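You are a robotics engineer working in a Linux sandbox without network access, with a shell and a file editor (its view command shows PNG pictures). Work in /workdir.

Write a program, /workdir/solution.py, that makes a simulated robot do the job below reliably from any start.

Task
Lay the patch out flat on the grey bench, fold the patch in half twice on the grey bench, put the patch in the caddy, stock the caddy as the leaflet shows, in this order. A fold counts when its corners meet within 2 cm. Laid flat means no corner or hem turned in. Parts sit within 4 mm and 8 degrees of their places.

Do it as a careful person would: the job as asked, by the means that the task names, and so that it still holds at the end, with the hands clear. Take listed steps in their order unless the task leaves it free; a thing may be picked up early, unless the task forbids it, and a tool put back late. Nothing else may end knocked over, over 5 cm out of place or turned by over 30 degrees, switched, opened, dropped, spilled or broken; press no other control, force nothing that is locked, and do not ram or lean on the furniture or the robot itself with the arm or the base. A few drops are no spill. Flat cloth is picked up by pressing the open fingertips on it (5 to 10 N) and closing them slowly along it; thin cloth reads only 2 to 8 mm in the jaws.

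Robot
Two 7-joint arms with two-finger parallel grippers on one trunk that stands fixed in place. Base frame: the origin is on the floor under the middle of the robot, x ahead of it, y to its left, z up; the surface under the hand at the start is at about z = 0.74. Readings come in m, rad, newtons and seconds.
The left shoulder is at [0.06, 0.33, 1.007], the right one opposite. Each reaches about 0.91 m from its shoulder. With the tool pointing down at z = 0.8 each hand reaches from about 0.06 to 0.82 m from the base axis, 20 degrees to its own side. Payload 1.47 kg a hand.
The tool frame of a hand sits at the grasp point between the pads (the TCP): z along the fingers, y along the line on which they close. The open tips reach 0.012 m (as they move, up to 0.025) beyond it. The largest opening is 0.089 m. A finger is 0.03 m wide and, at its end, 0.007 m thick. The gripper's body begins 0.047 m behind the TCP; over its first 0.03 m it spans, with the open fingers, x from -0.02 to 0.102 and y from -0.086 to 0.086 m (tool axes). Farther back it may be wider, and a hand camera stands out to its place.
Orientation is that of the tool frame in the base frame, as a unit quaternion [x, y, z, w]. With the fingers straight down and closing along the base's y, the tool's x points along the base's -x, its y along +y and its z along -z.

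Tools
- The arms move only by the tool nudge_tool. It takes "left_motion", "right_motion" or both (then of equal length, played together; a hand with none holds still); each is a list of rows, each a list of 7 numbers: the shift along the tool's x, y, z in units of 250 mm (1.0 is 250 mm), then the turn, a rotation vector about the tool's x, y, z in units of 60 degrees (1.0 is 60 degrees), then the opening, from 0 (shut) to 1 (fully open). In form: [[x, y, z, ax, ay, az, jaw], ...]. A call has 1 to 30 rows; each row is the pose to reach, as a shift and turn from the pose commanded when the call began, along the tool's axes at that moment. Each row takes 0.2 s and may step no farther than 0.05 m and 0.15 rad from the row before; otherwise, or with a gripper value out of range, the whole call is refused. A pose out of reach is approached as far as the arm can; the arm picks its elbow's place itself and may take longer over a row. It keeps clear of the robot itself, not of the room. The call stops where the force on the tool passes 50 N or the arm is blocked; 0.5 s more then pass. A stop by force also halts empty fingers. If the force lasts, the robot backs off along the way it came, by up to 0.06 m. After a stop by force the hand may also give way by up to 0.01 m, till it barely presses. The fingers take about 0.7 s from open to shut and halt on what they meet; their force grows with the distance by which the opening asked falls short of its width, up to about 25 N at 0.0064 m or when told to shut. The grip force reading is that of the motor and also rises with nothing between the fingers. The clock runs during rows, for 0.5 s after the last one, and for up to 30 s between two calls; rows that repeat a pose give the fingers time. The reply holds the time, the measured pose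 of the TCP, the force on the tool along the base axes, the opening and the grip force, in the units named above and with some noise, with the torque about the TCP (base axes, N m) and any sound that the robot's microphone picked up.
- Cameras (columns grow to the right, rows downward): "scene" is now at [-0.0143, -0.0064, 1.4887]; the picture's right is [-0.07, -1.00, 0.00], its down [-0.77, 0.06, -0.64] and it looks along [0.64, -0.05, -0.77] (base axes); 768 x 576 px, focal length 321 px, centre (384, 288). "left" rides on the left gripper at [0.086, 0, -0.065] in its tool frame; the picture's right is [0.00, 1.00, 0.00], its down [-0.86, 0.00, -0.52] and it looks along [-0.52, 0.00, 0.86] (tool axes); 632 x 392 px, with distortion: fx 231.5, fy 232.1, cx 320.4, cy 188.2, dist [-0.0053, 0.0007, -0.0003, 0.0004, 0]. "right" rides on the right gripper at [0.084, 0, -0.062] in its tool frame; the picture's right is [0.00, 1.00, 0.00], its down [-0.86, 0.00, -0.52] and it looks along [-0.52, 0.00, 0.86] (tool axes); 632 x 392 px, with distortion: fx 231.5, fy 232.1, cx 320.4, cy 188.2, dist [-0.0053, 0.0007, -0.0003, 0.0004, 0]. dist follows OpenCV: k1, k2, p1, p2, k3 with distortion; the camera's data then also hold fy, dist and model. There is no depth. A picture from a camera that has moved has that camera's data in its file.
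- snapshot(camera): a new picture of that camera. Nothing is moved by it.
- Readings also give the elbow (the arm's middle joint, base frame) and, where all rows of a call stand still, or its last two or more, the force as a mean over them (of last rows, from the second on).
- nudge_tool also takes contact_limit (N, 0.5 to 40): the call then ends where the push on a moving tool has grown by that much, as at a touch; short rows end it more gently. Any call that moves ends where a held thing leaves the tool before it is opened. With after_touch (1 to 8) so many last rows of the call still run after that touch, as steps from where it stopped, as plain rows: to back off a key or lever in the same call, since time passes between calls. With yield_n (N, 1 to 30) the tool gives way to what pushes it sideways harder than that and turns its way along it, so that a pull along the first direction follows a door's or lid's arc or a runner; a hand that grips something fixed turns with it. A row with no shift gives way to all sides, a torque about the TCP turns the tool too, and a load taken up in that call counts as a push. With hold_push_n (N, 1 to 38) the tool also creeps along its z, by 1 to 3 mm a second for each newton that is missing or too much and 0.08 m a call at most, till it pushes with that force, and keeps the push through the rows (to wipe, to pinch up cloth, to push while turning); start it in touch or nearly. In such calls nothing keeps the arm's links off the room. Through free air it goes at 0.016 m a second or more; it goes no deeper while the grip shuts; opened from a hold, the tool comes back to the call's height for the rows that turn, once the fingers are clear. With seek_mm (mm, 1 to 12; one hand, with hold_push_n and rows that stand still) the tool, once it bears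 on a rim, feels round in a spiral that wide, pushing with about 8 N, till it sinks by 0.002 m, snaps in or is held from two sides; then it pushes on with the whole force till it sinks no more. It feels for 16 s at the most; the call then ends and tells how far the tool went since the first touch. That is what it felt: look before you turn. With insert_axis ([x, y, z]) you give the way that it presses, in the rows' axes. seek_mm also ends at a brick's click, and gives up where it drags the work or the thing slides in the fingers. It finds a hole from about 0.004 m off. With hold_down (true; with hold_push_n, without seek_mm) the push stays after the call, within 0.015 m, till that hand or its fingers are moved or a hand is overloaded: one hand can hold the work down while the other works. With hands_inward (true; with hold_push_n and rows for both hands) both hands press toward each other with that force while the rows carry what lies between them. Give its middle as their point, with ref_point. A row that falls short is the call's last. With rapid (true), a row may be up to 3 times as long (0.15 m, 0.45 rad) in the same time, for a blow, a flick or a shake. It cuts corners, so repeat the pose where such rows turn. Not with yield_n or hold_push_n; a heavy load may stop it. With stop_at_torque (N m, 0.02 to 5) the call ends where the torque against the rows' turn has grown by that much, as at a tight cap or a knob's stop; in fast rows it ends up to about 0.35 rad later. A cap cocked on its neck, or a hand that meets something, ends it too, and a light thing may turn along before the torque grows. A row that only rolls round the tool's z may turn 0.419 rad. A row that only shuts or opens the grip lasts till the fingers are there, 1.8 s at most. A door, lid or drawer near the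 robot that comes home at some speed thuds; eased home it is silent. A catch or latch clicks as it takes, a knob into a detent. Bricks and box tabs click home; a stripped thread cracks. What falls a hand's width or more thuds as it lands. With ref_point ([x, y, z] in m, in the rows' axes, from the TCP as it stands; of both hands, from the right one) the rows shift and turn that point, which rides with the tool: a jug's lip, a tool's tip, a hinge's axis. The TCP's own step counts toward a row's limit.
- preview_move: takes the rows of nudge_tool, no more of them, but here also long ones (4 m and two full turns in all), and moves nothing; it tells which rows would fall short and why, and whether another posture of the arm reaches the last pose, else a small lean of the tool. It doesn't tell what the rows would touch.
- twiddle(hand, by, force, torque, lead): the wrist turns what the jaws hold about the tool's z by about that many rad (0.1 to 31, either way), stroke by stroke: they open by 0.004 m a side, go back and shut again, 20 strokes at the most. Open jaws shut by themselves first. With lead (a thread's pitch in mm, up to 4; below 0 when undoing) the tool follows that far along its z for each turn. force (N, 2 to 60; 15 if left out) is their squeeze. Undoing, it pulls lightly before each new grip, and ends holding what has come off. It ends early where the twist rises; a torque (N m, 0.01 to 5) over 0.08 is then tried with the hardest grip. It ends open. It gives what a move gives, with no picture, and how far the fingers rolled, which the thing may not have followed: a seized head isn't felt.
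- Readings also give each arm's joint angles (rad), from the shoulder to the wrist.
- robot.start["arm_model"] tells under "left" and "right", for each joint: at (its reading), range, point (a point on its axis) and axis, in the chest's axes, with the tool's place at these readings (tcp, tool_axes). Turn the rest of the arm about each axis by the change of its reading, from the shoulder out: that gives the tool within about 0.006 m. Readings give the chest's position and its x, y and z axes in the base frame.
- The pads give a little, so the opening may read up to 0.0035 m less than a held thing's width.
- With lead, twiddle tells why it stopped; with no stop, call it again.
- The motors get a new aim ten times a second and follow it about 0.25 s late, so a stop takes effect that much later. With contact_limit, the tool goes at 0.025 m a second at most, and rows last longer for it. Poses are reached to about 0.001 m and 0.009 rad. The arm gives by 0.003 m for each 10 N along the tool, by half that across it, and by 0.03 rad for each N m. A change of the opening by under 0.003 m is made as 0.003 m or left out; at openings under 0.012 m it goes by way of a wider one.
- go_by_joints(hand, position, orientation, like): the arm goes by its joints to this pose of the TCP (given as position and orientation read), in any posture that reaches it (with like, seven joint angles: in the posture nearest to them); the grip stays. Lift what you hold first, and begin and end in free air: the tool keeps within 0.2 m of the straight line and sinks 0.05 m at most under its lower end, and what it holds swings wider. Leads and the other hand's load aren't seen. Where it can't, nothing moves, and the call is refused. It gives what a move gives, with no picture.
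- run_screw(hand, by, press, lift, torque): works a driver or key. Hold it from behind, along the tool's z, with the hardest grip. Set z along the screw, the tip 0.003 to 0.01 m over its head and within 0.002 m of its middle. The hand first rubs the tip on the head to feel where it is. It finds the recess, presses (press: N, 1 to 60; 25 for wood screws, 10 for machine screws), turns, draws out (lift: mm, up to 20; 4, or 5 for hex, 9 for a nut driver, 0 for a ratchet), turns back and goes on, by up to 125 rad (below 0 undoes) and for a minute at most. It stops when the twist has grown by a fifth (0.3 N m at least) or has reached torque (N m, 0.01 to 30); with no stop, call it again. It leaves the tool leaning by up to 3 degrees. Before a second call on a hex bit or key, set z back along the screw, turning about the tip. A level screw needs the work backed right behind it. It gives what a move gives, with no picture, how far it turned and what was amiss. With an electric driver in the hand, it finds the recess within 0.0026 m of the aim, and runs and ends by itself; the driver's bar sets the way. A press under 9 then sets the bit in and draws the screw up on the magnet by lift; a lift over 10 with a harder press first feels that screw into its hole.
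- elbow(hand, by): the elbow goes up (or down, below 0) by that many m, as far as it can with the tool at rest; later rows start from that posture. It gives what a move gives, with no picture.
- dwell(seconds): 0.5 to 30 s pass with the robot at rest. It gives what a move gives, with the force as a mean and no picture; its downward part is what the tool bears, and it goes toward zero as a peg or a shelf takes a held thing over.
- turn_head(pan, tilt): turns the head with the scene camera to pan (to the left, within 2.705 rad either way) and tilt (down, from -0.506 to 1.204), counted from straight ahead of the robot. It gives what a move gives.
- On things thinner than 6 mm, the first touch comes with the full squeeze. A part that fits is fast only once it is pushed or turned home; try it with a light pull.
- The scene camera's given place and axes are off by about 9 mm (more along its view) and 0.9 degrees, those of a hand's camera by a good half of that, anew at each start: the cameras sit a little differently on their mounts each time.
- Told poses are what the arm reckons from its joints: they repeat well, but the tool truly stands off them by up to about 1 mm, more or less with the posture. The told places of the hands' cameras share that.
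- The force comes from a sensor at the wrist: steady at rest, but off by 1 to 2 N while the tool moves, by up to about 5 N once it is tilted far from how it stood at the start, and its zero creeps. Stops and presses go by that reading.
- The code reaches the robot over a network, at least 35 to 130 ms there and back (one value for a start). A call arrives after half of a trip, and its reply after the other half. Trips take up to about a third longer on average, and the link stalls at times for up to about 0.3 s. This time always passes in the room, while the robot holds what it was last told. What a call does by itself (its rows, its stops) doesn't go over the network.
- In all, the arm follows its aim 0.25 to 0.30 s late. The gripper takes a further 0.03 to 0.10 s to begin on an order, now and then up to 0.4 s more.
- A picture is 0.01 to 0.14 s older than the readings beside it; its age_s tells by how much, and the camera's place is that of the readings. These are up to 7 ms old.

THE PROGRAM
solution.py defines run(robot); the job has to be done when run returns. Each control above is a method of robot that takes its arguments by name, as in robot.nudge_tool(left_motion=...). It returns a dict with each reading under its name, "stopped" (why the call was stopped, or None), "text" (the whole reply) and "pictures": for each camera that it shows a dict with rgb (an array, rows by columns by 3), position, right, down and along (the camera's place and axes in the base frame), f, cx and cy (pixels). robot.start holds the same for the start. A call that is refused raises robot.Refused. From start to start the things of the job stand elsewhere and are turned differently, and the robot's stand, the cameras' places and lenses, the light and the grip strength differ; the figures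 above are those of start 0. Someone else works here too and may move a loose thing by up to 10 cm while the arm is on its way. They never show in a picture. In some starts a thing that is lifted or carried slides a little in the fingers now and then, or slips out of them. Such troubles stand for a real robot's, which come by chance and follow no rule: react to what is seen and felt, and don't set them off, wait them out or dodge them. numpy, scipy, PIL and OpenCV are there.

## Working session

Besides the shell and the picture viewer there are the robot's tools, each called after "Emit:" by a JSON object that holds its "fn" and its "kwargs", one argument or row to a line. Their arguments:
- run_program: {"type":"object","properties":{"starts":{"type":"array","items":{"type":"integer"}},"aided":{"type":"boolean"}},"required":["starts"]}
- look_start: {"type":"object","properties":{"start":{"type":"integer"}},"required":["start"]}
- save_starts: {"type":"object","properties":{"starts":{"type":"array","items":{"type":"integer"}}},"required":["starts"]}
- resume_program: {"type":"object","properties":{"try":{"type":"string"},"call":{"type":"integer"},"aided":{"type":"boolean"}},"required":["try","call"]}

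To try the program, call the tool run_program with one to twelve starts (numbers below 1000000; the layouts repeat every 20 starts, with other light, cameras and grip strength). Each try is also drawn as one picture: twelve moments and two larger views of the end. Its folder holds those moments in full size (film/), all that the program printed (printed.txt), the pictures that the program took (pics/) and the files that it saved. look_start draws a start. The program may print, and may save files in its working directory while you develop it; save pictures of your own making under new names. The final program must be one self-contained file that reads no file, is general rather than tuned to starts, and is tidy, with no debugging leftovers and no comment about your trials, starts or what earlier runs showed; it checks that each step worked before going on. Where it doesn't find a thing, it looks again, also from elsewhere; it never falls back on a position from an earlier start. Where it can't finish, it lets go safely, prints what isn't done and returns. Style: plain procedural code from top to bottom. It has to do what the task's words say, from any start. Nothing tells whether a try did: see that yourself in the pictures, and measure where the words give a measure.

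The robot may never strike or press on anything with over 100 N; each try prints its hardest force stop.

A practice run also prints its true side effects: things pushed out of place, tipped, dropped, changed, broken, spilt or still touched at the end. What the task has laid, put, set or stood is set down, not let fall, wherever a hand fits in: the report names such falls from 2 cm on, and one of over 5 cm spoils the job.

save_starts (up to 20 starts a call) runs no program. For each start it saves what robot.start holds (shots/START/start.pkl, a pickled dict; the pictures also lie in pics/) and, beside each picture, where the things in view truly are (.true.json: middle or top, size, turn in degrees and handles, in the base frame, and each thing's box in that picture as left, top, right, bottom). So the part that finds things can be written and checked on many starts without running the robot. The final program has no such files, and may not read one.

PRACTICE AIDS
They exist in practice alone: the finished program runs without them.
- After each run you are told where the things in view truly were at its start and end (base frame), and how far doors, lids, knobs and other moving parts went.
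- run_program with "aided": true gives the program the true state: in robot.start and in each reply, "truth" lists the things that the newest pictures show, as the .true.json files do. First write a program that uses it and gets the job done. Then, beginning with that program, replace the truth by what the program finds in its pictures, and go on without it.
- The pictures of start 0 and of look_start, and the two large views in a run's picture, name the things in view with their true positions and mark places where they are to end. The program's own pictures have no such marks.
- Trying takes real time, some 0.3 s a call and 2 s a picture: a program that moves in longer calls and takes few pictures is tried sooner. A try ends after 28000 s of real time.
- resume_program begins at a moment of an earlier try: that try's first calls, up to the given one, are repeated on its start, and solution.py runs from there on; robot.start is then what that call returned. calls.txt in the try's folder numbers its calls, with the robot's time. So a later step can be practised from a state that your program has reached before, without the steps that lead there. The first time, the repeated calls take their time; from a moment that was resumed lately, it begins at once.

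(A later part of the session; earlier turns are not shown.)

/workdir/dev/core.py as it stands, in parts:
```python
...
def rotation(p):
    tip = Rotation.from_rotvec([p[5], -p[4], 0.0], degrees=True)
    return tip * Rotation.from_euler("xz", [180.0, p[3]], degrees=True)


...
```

```bash
cd /workdir; cat dev/hands.py
```

```text
def width(hand):
    return state["reading"][hand + "_gripper_width"]


def holds(hand):
    return width(hand) > 0.0008


def tips_of(hand):
    p = measured(hand)
    return p[:3] + tips_beyond_tcp(p[6]) * rotation(p).apply([0, 0, 1.0])


def span_now():
    return np.linalg.norm((tips_of("left") - tips_of("right"))[:2])


def middle_now():
    return (tips_of("left") + tips_of("right"))[:2] / 2


def line_now():
    return 90 + wrap(bearing(tips_of("left") - tips_of("right")) - 90)


def slide_fingers(robot, hand, start, end, shift=(0.0, 0.0), force=7):
    """Moves the fingers slowly from one opening to another while they press on the cloth."""
    p, count = measured(hand), max(2, int(abs(end - start) / 0.006))
    rows = [changed(p, jaw=jaw, xy=p[:2] + np.multiply(shift, k / count), heading=p[3] + 0.3 * (k % 2))
            for k, jaw in enumerate(np.linspace(start, end, count + 1))][1:]
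    move(robot, {hand: rows + rows[-1:] * 3}, hold_push_n=force)


def hover(robot, grasps, low=False):
    """Brings the open fingers to just above the cloth. A grasp: place, heading, opening, shift while shutting."""
    for heights, step in (((0.04, 0.04) if low else (0.17, 0.08), 0.045), ((0.028, 0.008), 0.025)):
        if not move(robot, {hand: [tips_at(hand, xy, height, heading, jaw, level=height < 0.1) for height in heights]
                            for hand, (xy, heading, jaw, _) in grasps.items()}, step=step):
            return False
    return True


def gather(robot, hand, jaw, shift=(0.0, 0.0), force=7):
    """Presses the open fingertips on the cloth and closes them along it."""
    move(robot, {hand: [measured(hand)] * 3}, hold_push_n=force - 1)
    slide_fingers(robot, hand, jaw, 0.0, shift, force)


def gather_tight(robot, hand, xy, heading, jaw, force):
    """Gathers the cloth again, a little to the side, where a loop of it props the fingers open."""
    for aside in (0.004, -0.004, 0.002, None):
        gather(robot, hand, jaw, force=force)
        log('GATHER', hand, width(hand), state['reading'][hand+'_grip_force'])  #D
        if aside is None or width(hand) < 0.0075:
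            return
        slide_fingers(robot, hand, 0.0, jaw, force=force)
        move(robot, {hand: [changed(measured(hand), z=measured(hand)[2] + 0.012),
                            tips_at(hand, xy + aside * unit(heading + 90), 0.008, heading, jaw, level=True)]})


def lift_off(robot, hands):
    move(robot, {hand: [changed(measured(hand), z=measured(hand)[2] + 0.025)] for hand in hands})
    return all(holds(hand) for hand in hands)


def pinch(robot, grasps):
    """Pinches the cloth up with each hand. A hand that comes up empty takes more of it."""
    hands = list(grasps)
    for wider in (0.0, 0.016):
        takes = {hand: (grasps[hand][0] + grasps[hand][3] * wider / grasps[hand][2], grasps[hand][1], grasps[hand][2] + wider,
                        grasps[hand][3] * (1 + wider / grasps[hand][2])) for hand in hands}
        if not hover(robot, takes, low=wider > 0):
            return False
        for hand, (_, _, jaw, shift) in takes.items():
            gather(robot, hand, jaw, shift)
        if lift_off(robot, hands):
            return all(holds(hand) for hand in grasps)
        hands = [hand for hand in hands if not holds(hand)]
    return False


def let_go(robot, hands, jaw=0.045):
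    move(robot, {hand: [changed(measured(hand), jaw=jaw)] for hand in hands})
    move(robot, {hand: [tips_at(hand, tips_of(hand)[:2], max(0.17, tips_of(hand)[2] - state["bench_z"]), measured(hand)[3], jaw)]
                 for hand in hands})


def park(robot, hand):
    y, heading = (state["limit"] - 0.27, 45) if hand == "right" else (state["limit"] + 0.5, 0)
    move(robot, {hand: [pose([state["front"] + 0.1, y], 1.06, heading, 0.06)]})
    tidy_posture(robot, hand)


def carry(robot, stations, step=0.045, lean=(0.0, 0.0), **options):
    """Takes both hands along, as they stand to each other. A station: the middle between them, the height,
    the bearing from the right hand to the left and the span."""
    line, paths, fine = line_now(), {}, []
    here = np.array([*middle_now(), (tips_of("left") + tips_of("right"))[2] / 2 - state["bench_z"], line, span_now()])
    for xy, height, turn, span in stations:
        there = np.array([*xy, height, turn, span])
        fine += list(np.linspace(here, there, 2 + int(abs(turn - here[3]) / 25))[1:])
        here = there
    for hand, side in (("left", 0.5), ("right", -0.5)):
        heading = measured(hand)[3] - line
        paths[hand] = [tips_at(hand, [x, y] + side * span * unit(turn), height, heading + turn, 0, lean) for x, y, height, turn, span in fine]
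    return move(robot, paths, step=step, **options) and holds("left") and holds("right")


def stretch(robot, height, most):
    """Draws the hands apart till the cloth between them is taut, and gives the span that leaves it just slack."""
    carry(robot, [(middle_now(), height, line_now(), span_now() + most)], step=0.01, contact_limit=2)
    log('STRETCH', span_now())  #D
    return span_now() - 0.006


def vertices_of(outline):
    hull = cv2.convexHull(outline.astype(np.float32))
    points = cv2.approxPolyDP(hull, 0.009, True)[:, 0].astype(float)
    return points if cv2.contourArea(points.astype(np.float32), True) > 0 else points[::-1]


def corner_angle(outline, vertex, reach=0.06):
    """The angle that the outline makes at a vertex, between points so far from it."""
    k = np.argmin(np.linalg.norm(outline - vertex, axis=1))
    arms = []
    for ring in (np.roll(outline, -k, 0), np.roll(outline, -k - 1, 0)[::-1]):
        far = np.linalg.norm(ring - vertex, axis=1)
        arms.append(ring[np.argmax(far > reach)] - ring[np.argmax(far > 0.2 * reach)])
    return abs(wrap(bearing(arms[0]) - bearing(arms[1])))


def hang_and_trail(robot, outline, turn, jaw):
    """Lifts the patch by an outstanding corner and trails it down on the bench."""
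    middle, points, state["held_x"] = middle_of(outline), vertices_of(outline), 0.0
    merits = [np.linalg.norm(point - middle) + 0.2 * (point - middle) @ unit(turn) - max(corner_angle(outline, point, 0.04) - 92, 0) / 400
              for point in points]
    tip = points[np.argmax(merits)]
    inward = unit(bearing(outline[np.abs(np.linalg.norm(outline - tip, axis=1) - 0.05) < 0.004].mean(0) - tip))
    xy = tip + (jaw / 2 + 0.012) * inward
    heading = azimuth("left", xy) + wrap(bearing(inward) + 90 - azimuth("left", xy), 180)
    held = pinch(robot, {"left": (xy, heading, jaw, inward * jaw / 2)})
    if held:
        tail, way = np.array([state["front"] + 0.33, state["limit"] + 0.07]), unit(132)
        over = np.maximum(middle, [state["front"] + 0.1, state["limit"] + 0.08])
        held = (move(robot, {"left": [tips_at("left", over, 0.25, heading, 0), tips_at("left", over, 0.47, heading, 0),
                                      tips_at("left", tail, 0.47, heading, 0)]}) and
                move(robot, {"left": [tips_at("left", tail + way * ahead, height, heading, 0) for ahead, height
                                      in ((-0.01, 0.43), (0.04, 0.36), (0.25, 0.16), (0.43, 0.01))]}, step=0.035))
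    let_go(robot, ["left"], jaw)
    return held


def grasp_near(outline, vertex, along, inward, jaw):
    """Where to pinch along an edge, as near to its end as both fingers find cloth under them."""
    depths = np.arange(-0.012, 0.06, 0.002)
    for gap in np.arange(0.009, 0.06, 0.003):
        under = [depths[[inside(outline, vertex + a * along + d * inward) > 0 for d in depths]]
                 for a in (gap - 0.002, gap + jaw + 0.002)]
        if min(len(run) for run in under) >= 6:
            depth = max(run[0] for run in under) + 0.011
            if min(run[-1] for run in under) >= depth - 0.004:
                return vertex + (gap + jaw / 2) * along + depth * inward
    return None


def clear_of_parts(xy):
    return min(np.linalg.norm(xy - place) for place, _, _ in state["obstacles"]) > 0.06


def turned(v, degrees):
    return np.linalg.norm(v) * unit(bearing(v) + degrees)


def edge_grasps(outline, right, left, inward, jaw):
    """How the hands take the two ends of an edge, and what that costs in lean and twist; None if they can't."""
    line = 90 + wrap(bearing(left - right) - 90)
    left_xy = grasp_near(outline, left, -unit(line), inward, jaw)
    if not -20 < line < 195 or left_xy is None:
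        return None
    for swing in np.sign(azimuth("right", right) - line + 90) * np.array([0, 15, 30, 45]):
        heading = line - 90 + swing
        right_xy = grasp_near(outline, right, unit(line + swing), turned(inward, swing), jaw)
        if right_xy is None or np.linalg.norm(left_xy - right_xy) < 0.19 or not clear_of_parts(right_xy):
            continue
        p = tips_at("right", right_xy, 0.05, heading, jaw, level=True)
        if np.hypot(*p[4:6]) <= 36 and wrist_span("right", p) < 0.635:
            grasps = {"right": (right_xy, heading, jaw, unit(line + swing) * jaw / 2), "left": (left_xy, line - 90, jaw, -unit(line) * jaw / 2)}
            return grasps, np.hypot(*p[4:6]) / 15 + abs(swing) / 20 + abs(line - 90) / 120
    return None


def best_edge(outline, jaw):
    """The edge of the outline that is most like a whole hem, among those that the two hands can take."""
    points, best = vertices_of(outline), None
    for k, skip in np.ndindex(len(points), 3):
        a, b = points[k], points[(k + skip + 1) % len(points)]
        length, along, inward = np.linalg.norm(b - a), unit(bearing(b - a)), unit(bearing(b - a) + 90)
        depths = (outline - a) @ inward
        if not 0.24 < length < 0.48 or depths.min() < -0.035:
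            continue
        tenth = np.floor(10 * (outline - a) @ along / length)
        wavy = np.std([0, 0] + [depths[tenth == n].min() for n in range(10)])
        angles = np.array([corner_angle(outline, a), corner_angle(outline, b)])
        unlike = min(abs(length - SIDE) / 0.015, 3 + abs(length - SIDE) / 0.04) + np.abs(angles - 90).sum() / 20 + wavy / 0.002
        just_held = max(abs(a[0] - state["held_x"]), abs(b[0] - state["held_x"])) < 0.1
        for right, left, away in ((a, b, True), (b, a, depths.max() < 0.21)):
            found = edge_grasps(outline, right, left, inward, jaw)
            if found is None:
                continue
            cost = unlike + found[1] + 8 * just_held + (0 if away else 10 if area_of(outline) > 0.8 * SIDE ** 2 else 0.5)
            log('  edge', np.round(right, 3), np.round(left, 3), 'len %.3f' % length, angles.round(), 'wavy %.4f' % wavy, away, 'cost %.1f' % cost, 'unlike %.1f' % unlike)  #D
            if best is None or cost < best["cost"]:
                best = dict(cost=cost, inward=inward, hem=depths.max() > 0.21, away=away, jaw=jaw, grasps=found[0])
    return best


def smooth_out(robot, hand, jaw, outward):
    """Sets a pinch down and opens it along the bench, so that the outer finger draws the pleat out."""
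    p = measured(hand)
    across = unit(p[3] + 90)
    move(robot, {hand: [p] * 3}, hold_push_n=4)
    slide_fingers(robot, hand, 0.0, jaw, across * np.sign(across @ outward) * jaw / 2, 5)


def set_down(robot):
    """Lowers what a hand still holds onto the free part of the bench and lets go."""
    for hand, other in (("left", "right"), ("right", "left")):
        if holds(hand) and state["pose"][hand][6] == 0 and tips_of(hand)[2] > state["bench_z"] + 0.06:
            let_go(robot, [other])
            park(robot, other)
            heading, xy = measured(hand)[3], work_middle() - [0, 0.05 if hand == "right" else 0]
            move(robot, {hand: [tips_at(hand, tips_of(hand)[:2], 0.45, heading, 0), tips_at(hand, xy, 0.45, heading, 0),
                                tips_at(hand, xy + [-0.08, 0.05], 0.03, heading, 0)]})
            let_go(robot, [hand])


def lay_by_edge(robot, edge):
    """Lifts the patch by the two ends of an edge and draws it down on the bench with the same face up. Drawn away
    from the robot, it runs over the bench's front edge, which combs out the hem that trails."""
    front, held = state["front"], pinch(robot, edge["grasps"])
    if edge["away"]:
        track = [(-0.03, 0.4), (-0.03, 0.23), (0.1, 0.17), (0.22, 0.05), (0.3, 0.025), (0.345, 0.006)]
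    else:
        track = [(0.42, 0.38), (0.42, 0.35), (0.38, 0.31), (0.23, 0.155), (0.09, 0.035), (0.05, 0.006)]
    y = state["limit"] + (0.05 if edge["hem"] else 0.09)
    if held:
        span = span_now()
        over = np.maximum(middle_now() + 0.08 * edge["inward"], [front + 0.05, y + 0.02 + span / 2 * np.sin(np.radians(line_now()))])
        held = carry(robot, [(over, 0.2, line_now(), span), (over, 0.38, line_now(), span),
                             ([front + track[0][0], y + span / 2 + 0.02], track[0][1], 90, span)])
    if held:
        span, state["held_x"] = stretch(robot, track[0][1], 0.11), front + track[-1][0]
        held = carry(robot, [([front + ahead, y + span / 2], height, 90, span) for ahead, height in track[1:]], step=0.035)
    if held and edge["hem"]:
        for hand, outward in (("right", unit(-90)), ("left", unit(90))):
            smooth_out(robot, hand, edge["jaw"] + 0.01, outward)
    set_down(robot)
    let_go(robot, ["left", "right"], edge["jaw"] + 0.01)
    park(robot, "right")
    return held


def corner_gaps(outline):
    """For each corner of the outline's box, the way from it to the nearest point of the outline."""
    return np.array([outline[np.argmin(np.linalg.norm(outline - corner, axis=1))] - corner for corner in box_of(outline)])


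def lies_flat(outline, slack, share=0.965):
    corners, box = corners_of(outline), box_of(outline)
    log('FLAT?', 'area %.4f' % area_of(outline), np.round(sides_of(corners), 3), np.round(np.linalg.norm(corner_gaps(outline), axis=1), 3), np.round(1000*np.array(truth()['own_corners'])[:,2]-740), truth()['lies_open'], np.round(sides_of(np.array(truth()['own_corners'])), 3))  #D
    return area_of(outline) > share * SIDE ** 2 and np.linalg.norm(corner_gaps(outline), axis=1).max() < slack


def wipe_corners(robot, outline):
    """At each corner one finger holds the patch down while the other wipes outward, which lays down what stands up."""
    box = box_of(outline)
    for k, gap in enumerate(corner_gaps(outline)):
        inward = unit(bearing(gap + 0.03 * unit(bearing(box[k - 2] - box[k]))))
        stroke = np.clip(2 * np.linalg.norm(gap) + 0.028, 0.05, 0.078)
        xy = box[k] + (stroke + 0.014) * inward
        heading = azimuth("left", xy) + wrap(bearing(inward) + 90 - azimuth("left", xy), 180)
        if hover(robot, {"left": (xy, heading, 0.0, None)}):
            move(robot, {"left": [measured("left")] * 3}, hold_push_n=5)
            slide_fingers(robot, "left", 0.0, stroke, -inward * stroke / 2, 5)
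        let_go(robot, ["left"], stroke)


def work_middle():
    return np.array([state["front"] + 0.2, state["limit"] + 0.18])


def lay_flat(robot, outline):
    """Shakes out and lays down the patch, each time by the best hem in sight, till it lies flat."""
    best, stale, jaw = 0.0, 2, 0.036
    for attempt in range(14):
        if outline is not None and lies_flat(outline, 0.045, 0.92):
            log('WIPE')  #D
            wipe_corners(robot, outline)
            outline = see_patch(robot, work_middle())
        if outline is None or lies_flat(outline, 0.013 + 0.001 * max(attempt - 5, 0)):
            return outline
        area = area_of(outline)
        edge = best_edge(outline, jaw) if stale < (6 if area > 0.8 * SIDE ** 2 else 2) else None
        log('ACTION', attempt, 'edge' if edge else 'hang', edge and edge['hem'], jaw)  #D
        held = lay_by_edge(robot, edge) if edge else hang_and_trail(robot, outline, 20 + 130 * attempt, jaw + 0.008)
        jaw = 0.036 if held else min(jaw + 0.01, 0.066)
        outline = see_patch(robot, work_middle())
        if not held:
            stale += 0.7
        elif outline is not None:
            stale = 0 if not edge or area_of(outline) > 1.06 * best else stale + 1
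            best = area_of(outline) if not edge else max(best, area_of(outline))
    return outline if outline is not None and lies_flat(outline, 0.02) else None
```

```bash
cd /workdir; cat dev/folds.py; cat dev/dbg.py; cat dev/exp18.py; cat dev/exp21.py; cat dev/mk.sh; cat dev/g.sh; cat dev/km.py; cat dev/seq.py
```

```text
INWARD = {"left": -1, "right": 1}
OVERHANG = 0.034


def drop_crease(robot, hands, jaw):
    """Lets go of a crease and tips it forward as the fingers leave."""
    move(robot, {hand: [changed(measured(hand), jaw=jaw)] for hand in hands})
    move(robot, {hand: [changed(measured(hand), z=measured(hand)[2] + 0.03, xy=measured(hand)[:2] + [0.03, 0]),
                        changed(measured(hand), z=measured(hand)[2] + 0.07, xy=measured(hand)[:2] + [0.04, 0])] for hand in hands})
    let_go(robot, hands, jaw)


def first_fold(robot, outline):
    """Pinches the patch at both ends of its middle line, lifts it till it hangs double, lowers it before the bench
    and draws it on over the front edge, which keeps both halves taut."""
    right, left = middle_line(outline, 90)
    line, front = bearing(left - right), state["front"]
    log('FOLD1', right.round(4), left.round(4), truth()['own_corners'])  #D
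    inward, jaw = 0.012 * unit(line), 0.038
    grasps = {"right": (right + inward + [0.002, 0], line, jaw, np.zeros(2)), "left": (left - inward + [0.002, 0], line, jaw, np.zeros(2))}
    held = pinch(robot, grasps)
    log('GATHER', width('right'), width('left'))  #D
    if held:
        span = span_now()
        y = state["limit"] + 0.04 + span / 2
        held = carry(robot, [(middle_now(), 0.2, line_now(), span), ([front + 0.05, y], 0.2, 90, span)])
    if held:
        span = stretch(robot, 0.2, 0.04)
        gaps(robot, 'hang')  #D
        held = (carry(robot, [([front - 0.035, y], 0.2, 90, span), ([front - 0.035, y], 0.04, 90, span), ([front + 0.02, y], 0.02, 90, span)], lean=(-20, 0), step=0.035)
                and carry(robot, [([front + 0.2, y], 0.011, 90, span)], step=0.03))
        gaps(robot, 'drawn')  #D
    set_down(robot)
    drop_crease(robot, grasps, 0.03)
    park(robot, "right")
    return see_patch(robot, [front + 0.14, state["limit"] + 0.2])


def slide_patch(robot, hand, xy, heading, stations):
    """Presses a hand's open fingertips on the patch and slides it over the bench. A station: place and heading."""
    jaw = 0.08
    hover(robot, {hand: (xy, heading, jaw, None)})
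    move(robot, {hand: [measured(hand)] * 4}, hold_push_n=3)
    start = measured(hand)
    move(robot, {hand: [changed(start, xy=start[:2] + place - xy, heading=turn) for place, turn in stations]}, step=0.015, turn=0.1, hold_push_n=3)
    let_go(robot, [hand], jaw)


def scoop_pose(hand, tip, height, lean, jaw):
    """A hand's pose, pointing down and toward the other hand, with the lower finger's tip at this place and height."""
    side = INWARD[hand]
    p = pose(tip, state["bench_z"] + height, 0, jaw, (0, side * lean))
    _, y, z = rotation(p).as_matrix().T
    p[:3] -= side * y * jaw / 2 + tips_beyond_tcp(jaw) * z
    return p


def sweep(robot, tips, stations, **options):
    """Takes scooping hands through stations: ahead of and inward from their tips' places, height, lean and opening."""
    return move(robot, {hand: [scoop_pose(hand, tip + [ahead, INWARD[hand] * inward], height, lean, jaw)
                               for ahead, inward, height, lean, jaw in stations] for hand, tip in tips.items()}, **options)


def scoop(robot, corners):
    """Takes corners that stand out over the bench's front edge by their faces: a finger dips beside each, goes under it
    and raises it, then the other shuts on it. Gives the places of the fingertips."""
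    tips = {hand: np.array([state["front"] - 0.023, y + INWARD[hand] * 0.021]) for hand, y in corners.items()}
    sweep(robot, tips, [(0, -0.08, 0.15, 45, 0.066), (0, -0.06, 0.02, 45, 0.066)])
    sweep(robot, tips, [(0, -0.026, -0.033, 45, 0.066), (0, -0.003, -0.033, 45, 0.066)], step=0.015, contact_limit=6)
    for hand in tips: keep('dipped', snapshot(robot, hand))  #D
    sweep(robot, tips, [(0, 0, 0.004, 45, 0.045)], step=0.008)
    sweep(robot, tips, [(0, 0, 0.006, 45, jaw) for jaw in (0.036, 0.027, 0.018, 0.009, 0, 0, 0)])
    for hand in tips: keep('shut', snapshot(robot, hand)); log('GATHER scoop', hand, width(hand), state['reading'][hand + '_grip_force'])  #D
    return tips


def slide_to_edge(robot, hand, outline, y):
    """Slides the patch square to the bench till its near end stands out over the front edge, the right corner at y."""
    corners = hem_corners(outline)
    k = np.argmin(corners @ unit(45))
    middle, turn = corners.mean(0), wrap(bearing(corners[(k + 1) % 4] - corners[k]) + bearing(corners[k - 2] - corners[k - 1]), 180) / 2
    place = [state["front"] - OVERHANG, y] + turned(middle - corners[k], -turn)
    slide_patch(robot, hand, middle, turn, [(place, 0)])
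    log('GAPS true', own_corners(robot).tolist(), state["front"] - OVERHANG, y)  #D
    return np.linalg.norm(corners[(k + 1) % 4] - corners[k]), np.linalg.norm(corners[k - 1] - corners[k])


def turn_strip(robot, outline):
    """Turns the strip on the bench till its open hems face the right hand."""
    near, far = middle_line(outline, 0)
    place = np.array([state["front"] + 0.19, max(0.3, state["limit"] + 0.2)])
    slide_patch(robot, "left", (near + far) / 2, bearing(far - near), [(place, 0), (place, 90)])
    return see_patch(robot, place)


def second_fold(robot, outline):
    y = max(0.22, state["limit"] + 0.12)
    length, breadth = slide_to_edge(robot, "left", outline, y)
    log('FOLD2', length, breadth)  #D
    tips = scoop(robot, {"right": y, "left": y + breadth})
    sweep(robot, tips, [(0.03, 0, 0.06, 50, 0), (0.12, 0, 0.2, 65, 0), (0.16, 0, 0.35, 65, 0), (-0.025, 0, 0.35, 65, 0), (-0.025, 0, 0.23, 65, 0)])
    gaps(robot, 'hang'); keep('hang', snapshot(robot, 'scene'))  #D
    far = 0.25
    sweep(robot, tips, [(0.1, 0, 0.19, 65, 0), (0.2, 0, 0.13, 60, 0), (far, 0, 0.12, 60, 0)], step=0.03)
    log('GAPS true', own_corners(robot).tolist(), tips, length); keep('drawn', snapshot(robot, 'scene'))  #D
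    end = far - length + P['short']
    sweep(robot, tips, [(end + ahead, 0, height, lean, 0) for ahead, height, lean in
                        ((0.14, 0.135, 60), (0.07, 0.09, 55), (0.02, 0.035, 50), (0, 0.012, 45))], step=0.02)
    log('GAPS true', own_corners(robot).tolist(), end); gaps(robot, 'down'); keep('down', snapshot(robot, 'right')); keep('down', snapshot(robot, 'left'))  #D
    sweep(robot, tips, [(end, 0, 0.012, 45, 0.02), (end, -0.015, 0.014, 42, 0.02), (end, -0.035, 0.035, 35, 0.02), (end, -0.04, 0.17, 10, 0.02)], step=0.02)
    park(robot, "right")
    return see_patch(robot, [state["front"] + 0.12, y + 0.08])


def put_in_caddy(robot, outline, tray):
    y = max([state["limit"] + 0.06] + [xy[1] + 0.15 for xy, _, _ in state["obstacles"] if xy[0] < state["front"] + 0.12])
    park(robot, "left")
    slide_to_edge(robot, "right", outline, y)
    gaps(robot, 'slid')  #D
    tips = scoop(robot, {"right": y})
    sweep(robot, tips, [(0.02, 0.02, 0.08, 25, 0), (0.07, 0.07, 0.2, 0, 0), (0.07, 0.07, 0.33, 0, 0)])
    tips = {"right": tray + [-0.069, -0.049]}
    sweep(robot, tips, [(0.135, 0.135, 0.33, 0, 0)])
    tidy_posture(robot, "right")
    gaps(robot, 'carried')  #D
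    sweep(robot, tips, [(ahead, ahead, height, lean, 0) for ahead, height, lean in
                        ((0.135, 0.22, 0), (0.113, 0.176, 0), (0.064, 0.106, 10), (0.014, 0.041, 25), (0, 0.02, 28))], step=0.03)
    gaps(robot, 'down'); keep('down', snapshot(robot, 'right'))  #D
    sweep(robot, tips, [(0, 0, 0.02, 28, 0.02), (0, -0.015, 0.024, 25, 0.02), (0, -0.035, 0.04, 20, 0.02), (0, -0.035, 0.17, 0, 0.02)], step=0.02)
    return True


import time, pickle, os
_T0=time.time()
def log(*a):
    with open('log.txt','a') as f: print(*a,file=f)
def trace(hands):
    r=state['reading']
    extra=[l for l in r['text'].split('\n') if not l.startswith(('left_','right_','chest','head','clock')) and 'joints allow' not in l]
    log('%6.1f (%5.0f)'%(r['clock'],time.time()-_T0), r['stopped'] or '', *[f"{h[0]} {np.round(measured(h)[:3],4).tolist()} {np.round(measured(h)[3:6]).tolist()} F{r[h+'_force']} w{r[h+'_gripper_width']} g{r[h+'_grip_force']} q{np.round(r[h+'_joint angles'],1).tolist()}" for h in hands], *extra)
def truth(name='patch'):
    for t in state.get('truth') or []:
        if t['name']==name: return t
_N=[0]
def keep(label,cam):
    t=truth()
    _N[0]+=1
    log('PIC',_N[0],label,t and (t['own_corners'],t['lies_open'],t['top_z']))
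    pickle.dump({'cam':cam,'truth':state.get('truth'),'label':label},open('k%03d_%s.pkl'%(_N[0],label),'wb'))
def begin(robot):
    state['reading']=robot.start
    state['truth']=robot.start.get('truth')
    for h in ('left','right'):
        r=robot.start
        sign = -1 if h == "left" else 1
        q=r[h+'_joint angles']
        state['pose'][h]=pose(r[h+'_position'],0,azimuth(h,r[h+'_position'])-sign*np.degrees(q[6]), 0.0 if r[h+'_grip_force']>10 else r[h+'_gripper_width'])
        state['pose'][h]=measured(h)
def own_corners(robot):
    snapshot(robot,'scene'); t=truth()
    if t is None:
        for c in ('left','right'):
            snapshot(robot,c); t=t or truth()
    return np.array(t['own_corners']) if t else np.zeros((4,3))
def gaps(robot,label):
    c=own_corners(robot); t=truth() or {}
    d=np.linalg.norm(c[:,None]-c[None],axis=2)
    log('GAPS',label,np.round(1000*(c-c[0]))[1:].astype(int).tolist(),'max %.0f pairs %.0f'%(1000*d.max(),1000*min(max(d[0,1],d[2,3]),max(d[0,3],d[1,2]))),t.get('lies_open'),t.get('top_z')); return c
def true_survey():
    b=truth('grey bench')['top']; state['front']=b[0]-0.355; state['left_edge']=b[1]+0.62; state['held_x']=0
    parts=[t for t in state['truth'] if 'tilt' in t and t['name'] not in ('leaflet','caddy')]
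    state['obstacles']=[(np.array(t['centre'][:2]),max(t['size'][:2])/2,t['size'][2]) for t in parts]
    lf=truth('leaflet')
    state['limit']=max([t['centre'][1]+(0.07 if t['size'][2]>0.06 else 0.055) for t in parts]+[0.0,lf['centre'][1]+0.26 if lf else b[1]+0.12])
    log('SURVEY',state['front'],state['limit'])

def calibrate_left(robot):
    cams=[]
    for xy,z,heading,lean in [((0.32,0.28),1.10,-20,30),((0.50,0.30),1.04,-80,30),((0.45,0.10),1.05,-150,15),((0.32,-0.05),1.0,-30,35),((0.40,0.0),1.07,60,10),((0.45,0.12),0.98,0,40)]:
        cams.append(look(robot,'left',pose(xy,z,heading,JAW_MAX,lean*unit(heading))))
        keep('calL',cams[-1])
    state['mount']['left']=mount_error(cams)

def calibrate_right(robot,b):
    cams=[]; o=np.array([b[0]-.355,b[1]])
    for xy,z,heading,lean in [((0.08,-0.28),1.08,0,25),((0.16,-0.25),1.02,80,25),((0.2,-0.2),1.04,150,15),((0.12,-0.06),1.0,20,15),((0.14,-0.05),1.04,-70,20),((0.06,-0.1),0.96,0,40)]:
        cams.append(look(robot,'right',pose(o+xy,z,heading,JAW_MAX,lean*unit(heading))))
        keep('calR',cams[-1])

def shape(label,o):
    log(label,'box',np.round(sides_of(box_of(o)),3),'area %.4f'%area_of(o),'hems',np.round(sides_of(hem_corners(o)),3),'gaps',np.round(np.linalg.norm(corner_gaps(o),axis=1),3))

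def run(robot):
    begin(robot); true_survey()
    c=truth()['centre'][:2]; b=truth('grey bench')['top']; tray=np.array([b[0]-.182,b[1]-.33])
    settle_posture(robot,'right',pose([0.33,-0.42],1.05,20,JAW_MAX))
    settle_posture(robot,'left',pose([0.35,0.25],1.08,0,JAW_MAX))
    calibrate_left(robot)
    park(robot,'left')
    keep('scene',snapshot(robot,'scene'))
    calibrate_right(robot,b)
    park(robot,'right')
    o=lay_flat(robot,see_patch(robot,c))
    print('flat',o is not None, truth()['lies_open'], state['reading']['clock'])
    if o is None: return
    log('STAGE flat',state['reading']['clock'])
    o=first_fold(robot,o); gaps(robot,'fold1'); shape('STRIP',o)
    log('STAGE strip',state['reading']['clock'])
    o=second_fold(robot,o); gaps(robot,'fold2'); shape('SQUARE',o)
    log('STAGE square',state['reading']['clock'])
    put_in_caddy(robot,o,tray)
    keep('tray',look(robot,'right',pose(tray-[0.06,0],0.95,0,JAW_MAX,(22,0)))); gaps(robot,'tray')
def shape(label,o):
    log(label,'box',np.round(sides_of(box_of(o)),3),'area %.4f'%area_of(o),'hems',np.round(sides_of(hem_corners(o)),3),'gaps',np.round(np.linalg.norm(corner_gaps(o),axis=1),3))
P=dict(short=.10)
def run(robot):
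    begin(robot); state['reading']=robot.dwell(seconds=0.5)
    state.update(front=.22,limit=.08,held_x=0); state['mount']['left']=np.array([0.7,-1.2,8.2,3.6,3.4,2.7])/1000
    snapshot(robot,'scene')
    c=np.array(truth()['centre'][:2])
    if 0:
        slide_patch(robot,'left',c,90,[([.41,.30],90)])
    o=see_patch(robot,c); gaps(robot,'turned'); log('STAGE turned',state['reading']['clock'])
    o=second_fold(robot,o); gaps(robot,'fold2'); shape('SQUARE',o)
#!/bin/bash
cd /workdir; cat dev/core.py dev/calib.py dev/cloth.py dev/hands.py dev/folds.py dev/dbg.py dev/$1.py > solution.py; echo "$2" >> solution.py
#!/bin/bash
# g.sh run [starts]
r=$1; shift
for d in $( [ $# -gt 0 ] && for s in "$@"; do echo /workdir/runs/${r}_start$s; done || ls -d /workdir/runs/${r}_*); do echo "== $d"; grep -h 'GAPS\|GATHER\|FOLD\|STRIP\|SQUARE\|STAGE\|stopped\|reach' $d/log.txt | cut -c1-200; grep -A3 -h Traceback $d/printed.txt; done
import sys,glob,pickle,re,numpy as np,cv2,os
sys.path.insert(0,'/workdir/dev')
from core import project
# usage: km.py out cols scale [crop=l,t,r,b] files...
out,cols,sc=sys.argv[1],int(sys.argv[2]),float(sys.argv[3]); fs=sys.argv[4:]
crop=(0,0,632,392)
if fs[0].startswith('crop='): crop=tuple(map(int,fs[0][5:].split(',')));fs=fs[1:]
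w,h=int((crop[2]-crop[0])*sc),int((crop[3]-crop[1])*sc)
W=np.zeros((((len(fs)+cols-1)//cols)*h,cols*w,3),np.uint8)
for i,f in enumerate(fs):
    d=pickle.load(open(f,'rb'));cam=d['cam'];im=cam['rgb'].copy()
    off=np.array([68,40]) if im.shape[0]==576 else np.array([0,0])
    im=im[off[1]:off[1]+392,off[0]:off[0]+632][crop[1]:crop[3],crop[0]:crop[2]]
    im=cv2.resize(im,(w,h),interpolation=cv2.INTER_CUBIC if sc>1 else cv2.INTER_AREA)
    txt=re.search(r'start(\d+)',f).group(1)+' '+os.path.basename(f)[1:-4]
    for t in d['truth'] or []:
        if t['name']=='patch':
            txt+=' %.2f'%t['lies_open']
            for k,uv in enumerate((project(cam,t['own_corners'])-off-crop[:2])*sc):
                if np.abs(uv).max()<5000:
                    cv2.circle(im,tuple(int(v) for v in uv),2,(255,0,0),-1);cv2.putText(im,str(k),(int(uv[0])+3,int(uv[1])-3),0,0.4,(255,255,0),1)
    cv2.putText(im,txt,(3,12),0,0.45,(0,0,0),3);cv2.putText(im,txt,(3,12),0,0.45,(255,255,0),1)
    W[(i//cols)*h:(i//cols+1)*h,(i%cols)*w:(i%cols+1)*w]=im
cv2.imwrite(out,W[...,::-1])
import glob,subprocess,sys
# seq.py run n scale starts...
run,n,sc=sys.argv[1],int(sys.argv[2]),sys.argv[3]; first=0
if sys.argv[4].startswith('+'): first=int(sys.argv[4]); del sys.argv[4]
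fs=[]
for s in sys.argv[4:]:
    a=sorted(glob.glob(f'/workdir/runs/{run}_start{s}/k*see.pkl'))[first:]
    fs+=(a+[a[-1]]*n)[:n]
subprocess.run(['python3','/workdir/dev/km.py','/tmp/m.png',str(n),sc,'crop=150,0,470,290']+fs)
```

```bash
cd /workdir; dev/g.sh 042; ls runs/042_start7; cat runs/040_start7/printed.txt | head -50
```

```text
== /workdir/runs/042_start7
GAPS turned [[-1, 2, 3], [-318, 13, 0], [-317, 15, -1]] max 318 pairs 4 0.51 0.749
STAGE turned 212.3
GAPS true [[0.507, 0.213, 0.742], [0.507, 0.215, 0.745], [0.195, 0.21, 0.736], [0.196, 0.212, 0.735]] 0.186 0.22
FOLD2 0.31567301742686144 0.16238943430112054
GATHER scoop right 0.0032 6.7
GATHER scoop left 0.0029 27.8
GAPS hang [[12, 3, -1], [1, -23, 303], [2, -19, 301]] max 305 pairs 12 0.08 0.985
GAPS true [[0.261, 0.234, 0.742], [0.262, 0.233, 0.741], [0.452, 0.212, 0.878], [0.452, 0.215, 0.875]] {'right': array([0.197, 0.241]), 'left': array([0.197     , 0.36138943])} 0.31567301742686144
GAPS true [[0.259, 0.234, 0.742], [0.261, 0.233, 0.741], [0.241, 0.219, 0.778], [0.242, 0.22, 0.775]] 0.03432698257313857
GAPS down [[2, -1, -1], [-18, -15, 36], [-17, -14, 33]] max 44 pairs 3 0.29 0.778
GAPS fold2 [[2, -2, -1], [-22, -27, 1], [-22, -25, -1]] max 35 pairs 3 0.3 0.757
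SQUARE box [0.187 0.177 0.187 0.177] area 0.0295 hems [0.189 0.166 0.169 0.176] gaps [0.022 0.007 0.009 0.018]
calls.txt
film
film.png
k001_see.pkl
k002_dipped.pkl
k003_dipped.pkl
k004_shut.pkl
k005_shut.pkl
k006_hang.pkl
k007_drawn.pkl
k008_down.pkl
k009_down.pkl
k010_see.pkl
log.txt
pics
printed.txt
solution.pycat: runs/040_start7/printed.txt: No such file or directory
```

```bash
cd /workdir; python3 dev/km.py /tmp/m.png 3 0.8 runs/042_start7/k*.pkl; python3 -c "
import json
print(json.dumps(json.load(open('shots/0/pics/000_scene.true.json')),indent=0)[:6000].replace('\n',' '))"; ls shots/0 shots/0/pics
```

```text
{ "time_s": 0.0, "things": [ { "name": "patch", "centre": [ 0.494, 0.177, 0.756 ], "corners": [ [ 0.416, 0.12, 0.757 ], [ 0.481, 0.076, 0.754 ], [ 0.613, 0.271, 0.742 ], [ 0.512, 0.264, 0.742 ] ], "top_z": 0.792, "own_corners": [ [ 0.485, 0.185, 0.741 ], [ 0.413, 0.145, 0.766 ], [ 0.468, 0.237, 0.756 ], [ 0.613, 0.271, 0.742 ] ], "lies_open": 0.25, "box": [ 276, 286, 341, 347 ] }, { "name": "grey bench", "top": [ 0.675, -0.05, 0.74 ], "size": [ 1.24, 0.71 ], "yaw": -90.0 }, { "name": "caddy", "top": [ 0.493, -0.38, 0.746 ], "size": [ 0.25, 0.22 ], "yaw": -90.0 }, { "name": "eyelet tin", "centre": [ 0.5, -0.199, 0.76 ], "size": [ 0.033, 0.033, 0.041 ], "yaw": 160.0, "tilt": 0, "foot_top_z": [ 0.74, 0.781 ], "box": [ 430, 299, 444, 317 ] }, { "name": "needle case", "centre": [ 0.546, 0.004, 0.771 ], "size": [ 0.022, 0.022, 0.062 ], "yaw": 176.0, "tilt": 0, "foot_top_z": [ 0.74, 0.802 ], "box": [ 361, 287, 369, 306 ] }, { "name": "twine spool", "centre": [ 0.394, -0.042, 0.768 ], "size": [ 0.027, 0.027, 0.056 ], "yaw": -51.0, "tilt": 0, "foot_top_z": [ 0.74, 0.796 ], "box": [ 379, 332, 390, 352 ] }, { "name": "beeswax block", "centre": [ 0.393, 0.045, 0.761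 ], "size": [ 0.02, 0.028, 0.042 ], "yaw": 118.0, "tilt": 0, "foot_top_z": [ 0.74, 0.782 ], "box": [ 346, 336, 358, 355 ] }, { "name": "pole splint", "centre": [ 0.388, -0.172, 0.773 ], "size": [ 0.016, 0.016, 0.066 ], "yaw": -68.0, "tilt": 0, "foot_top_z": [ 0.74, 0.806 ], "box": [ 431, 331, 440, 349 ] }, { "name": "seam sealer bottle", "centre": [ 0.526, -0.126, 0.775 ], "size": [ 0.024, 0.024, 0.07 ], "yaw": -56.0, "tilt": 0, "foot_top_z": [ 0.74, 0.81 ], "box": [ 406, 289, 415, 309 ] }, { "name": "patch tape roll", "centre": [ 0.643, -0.086, 0.755 ], "size": [ 0.044, 0.044, 0.03 ], "yaw": -87.0, "tilt": 0, "foot_top_z": [ 0.74, 0.77 ], "box": [ 387, 266, 401, 283 ] }, { "name": "caddy", "centre": [ 0.525, -0.38, 0.762 ], "size": [ 0.266, 0.3, 0.044 ], "yaw": -90.0, "tilt": 0, "foot_top_z": [ 0.74, 0.784 ], "box": [ 442, 259, 562, 349 ] } ] }
shots/0:
pics
start.pkl

shots/0/pics:
000_left.json
000_left.png
000_left.true.json
000_right.json
000_right.png
000_right.true.json
000_scene.json
000_scene.png
000_scene.true.json
```

View /tmp/m.png

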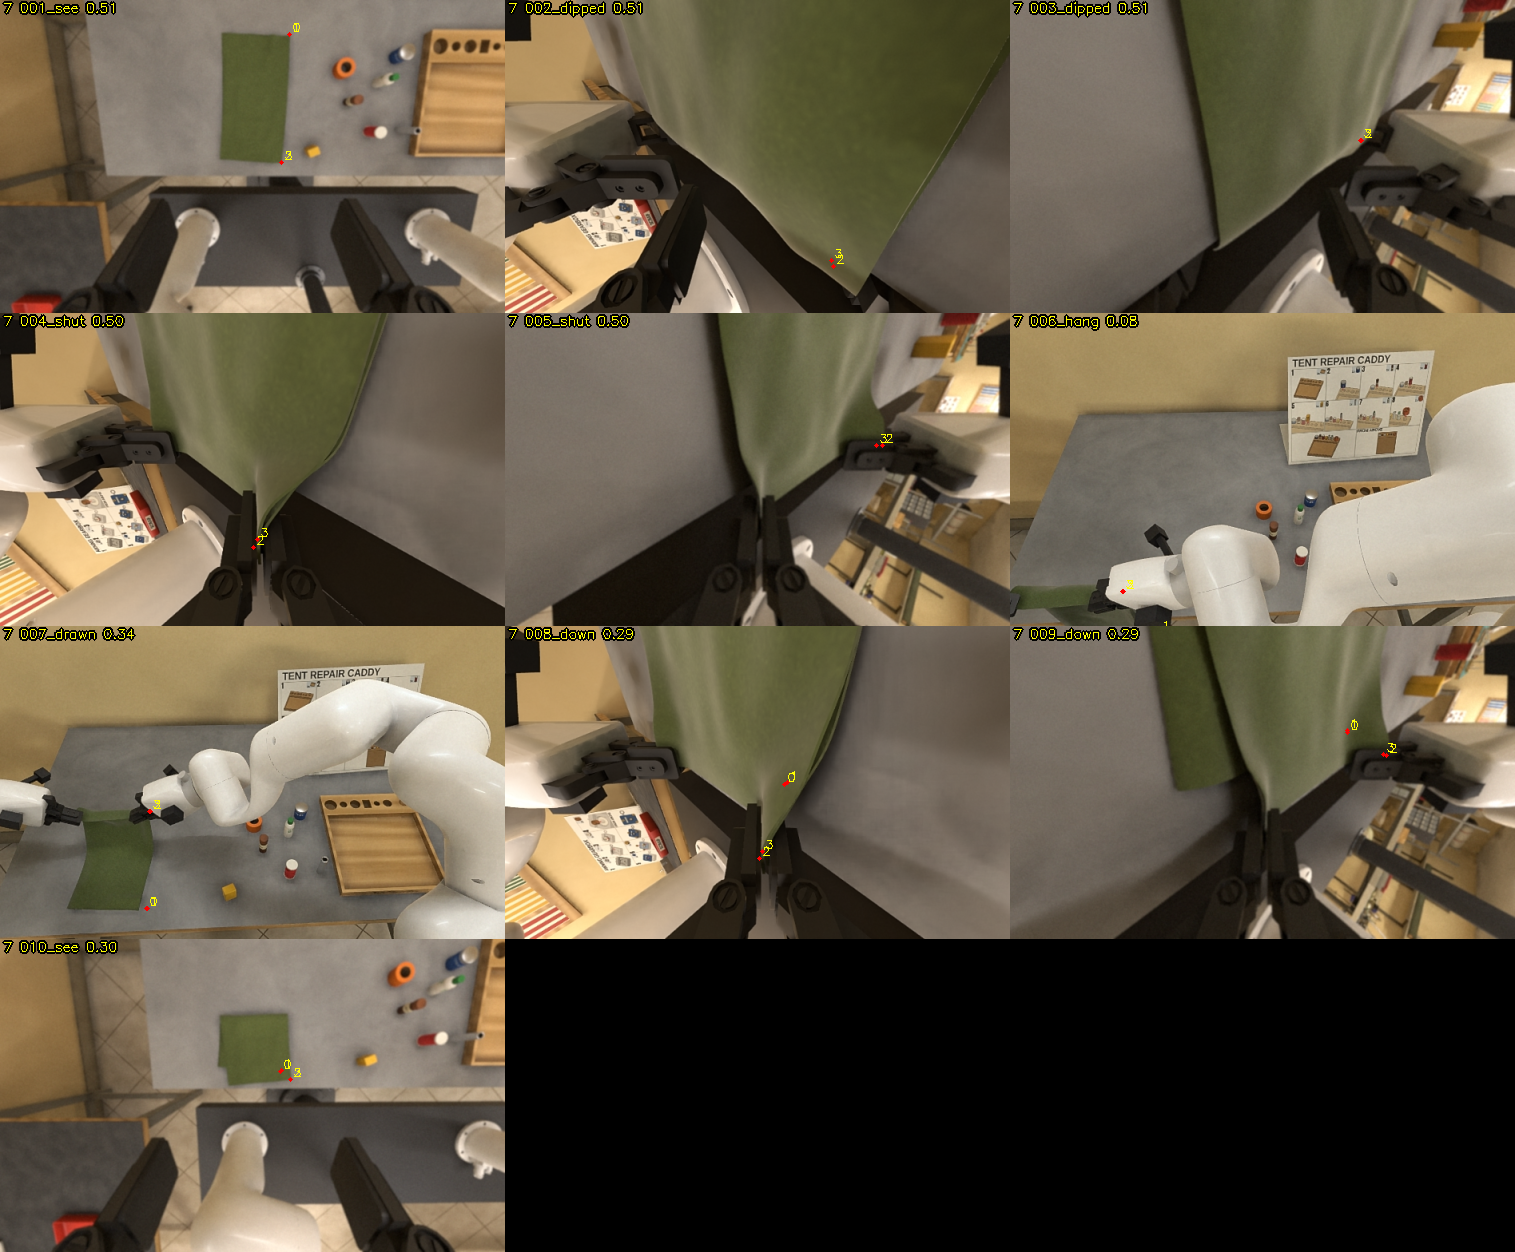

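```bash
cd /workdir; cat > dev/ik.py <<'EOF'
import pickle,sys,numpy as np
sys.path.insert(0,'/workdir/dev')
from core import *
S=pickle.load(open('/workdir/shots/7/start.pkl','rb'))
M=S['arm_model']
def fk(hand,q):
    m=M[hand]; R=np.eye(3); t=np.zeros(3)
    for j,a in zip(m['joints'],q):
        r=Rotation.from_rotvec(np.array(j['axis'])*(a-j['at'])).as_matrix(); p=np.array(j['point'])
        t=R@(p-r@p)+t; R=R@r
    return R@np.array(m['tcp'])+t+[0,0,1.007], R@np.array(m['tool_axes']).T
def ik(hand,p,q0):
    lo,hi=np.array([j['range'] for j in M[hand]['joints']]).T
    T=rotation(p).as_matrix()
    def f(q):
        x,R=fk(hand,q)
        return np.r_[(x-p[:3])*10,Rotation.from_matrix(R@T.T).as_rotvec(),0.01*(q-q0),0.01*q[2]]
    lo=lo.copy();hi=hi.copy();lo[6]=-9;hi[6]=9
    r=optimize.least_squares(f,np.clip(q0,lo+1e-3,hi-1e-3),bounds=(lo,hi))
    return r.x,np.linalg.norm(r.fun[:6])
if __name__=='__main__':
    for h in M: print(h,{k:v for k,v in M[h].items() if k!='joints'},[j['range'] for j in M[h].get('joints',[])])
EOF
python3 dev/ik.py | cut -c1-1500
```

```text
left {'at': [0.72693, -0.16162, -0.23562, 2.07659, -0.03997, 1.22313, -2.63545], 'range': [[-3.05433, 3.05433], [-2.02458, 2.05949], [-3.05433, 3.05433], [-0.05236, 3.15905], [-3.05433, 3.05433], [-1.65806, 3.10669], [-3.05433, 3.05433]], 'point': [[0.06, 0.33, 0.0], [0.06, 0.33, 0.0], [0.0248, 0.3614, 0.2892], [0.0705, 0.337, 0.2974], [0.3764, 0.1703, 0.2533], [0.3764, 0.1703, 0.2533], [0.4428, 0.1333, 0.1563]], 'axis': [[0.0, 0.0, -1.0], [0.6646, 0.7472, 0.0], [0.1203, -0.107, -0.987], [0.4741, 0.8797, -0.0376], [-0.8213, 0.4572, 0.3412], [0.4864, 0.8737, 0.0], [0.0004, -0.0002, 1.0]], 'slides': [False, False, False, False, False, False, False], 'tcp': [0.4427, 0.1334, 0.0065], 'tool_axes': [[-1.0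, 0.0018, 0.0004], [0.0018, 1.0, 0.0002], [-0.0004, 0.0002, -1.0]]} []
right {'at': [1.44025, -0.42603, -0.8868, 2.15984, -0.34121, 1.27671, -2.44084], 'range': [[-3.05433, 3.05433], [-2.02458, 2.05949], [-3.05433, 3.05433], [-0.05236, 3.15905], [-3.05433, 3.05433], [-1.65806, 3.10669], [-3.05433, 3.05433]], 'point': [[0.06, -0.33, 0.0], [0.06, -0.33, 0.0], [0.0442, -0.45, 0.2668], [0.0885, -0.4254, 0.2805], [0.3718, -0.2199, 0.2515], [0.3718, -0.2199, 0.2515], [0.4299, -0.1708, 0.1546]], 'axis': [[0.0, 0.0, 1.0], [-0.9915, 0.1302, 0.0], [-0.0538, -0.4097, 0.9106], [-0.5345, 0.7821, 0.3203], [0.7312, 0.618, -0.2889], [-0.6456, 0.7637, -0.0001], [0.0009, 0.0005, -1.0]], 'slides': [False, False, False, False, False, False, False], 'tcp': [0.43, -0.1707, 0.0048], 'tool_axes': [[-1.0, -0.001, -0.0009], [-0.001, 1.0, 0.0005], [0.0009, 0.0005, -1.0]]} []
```

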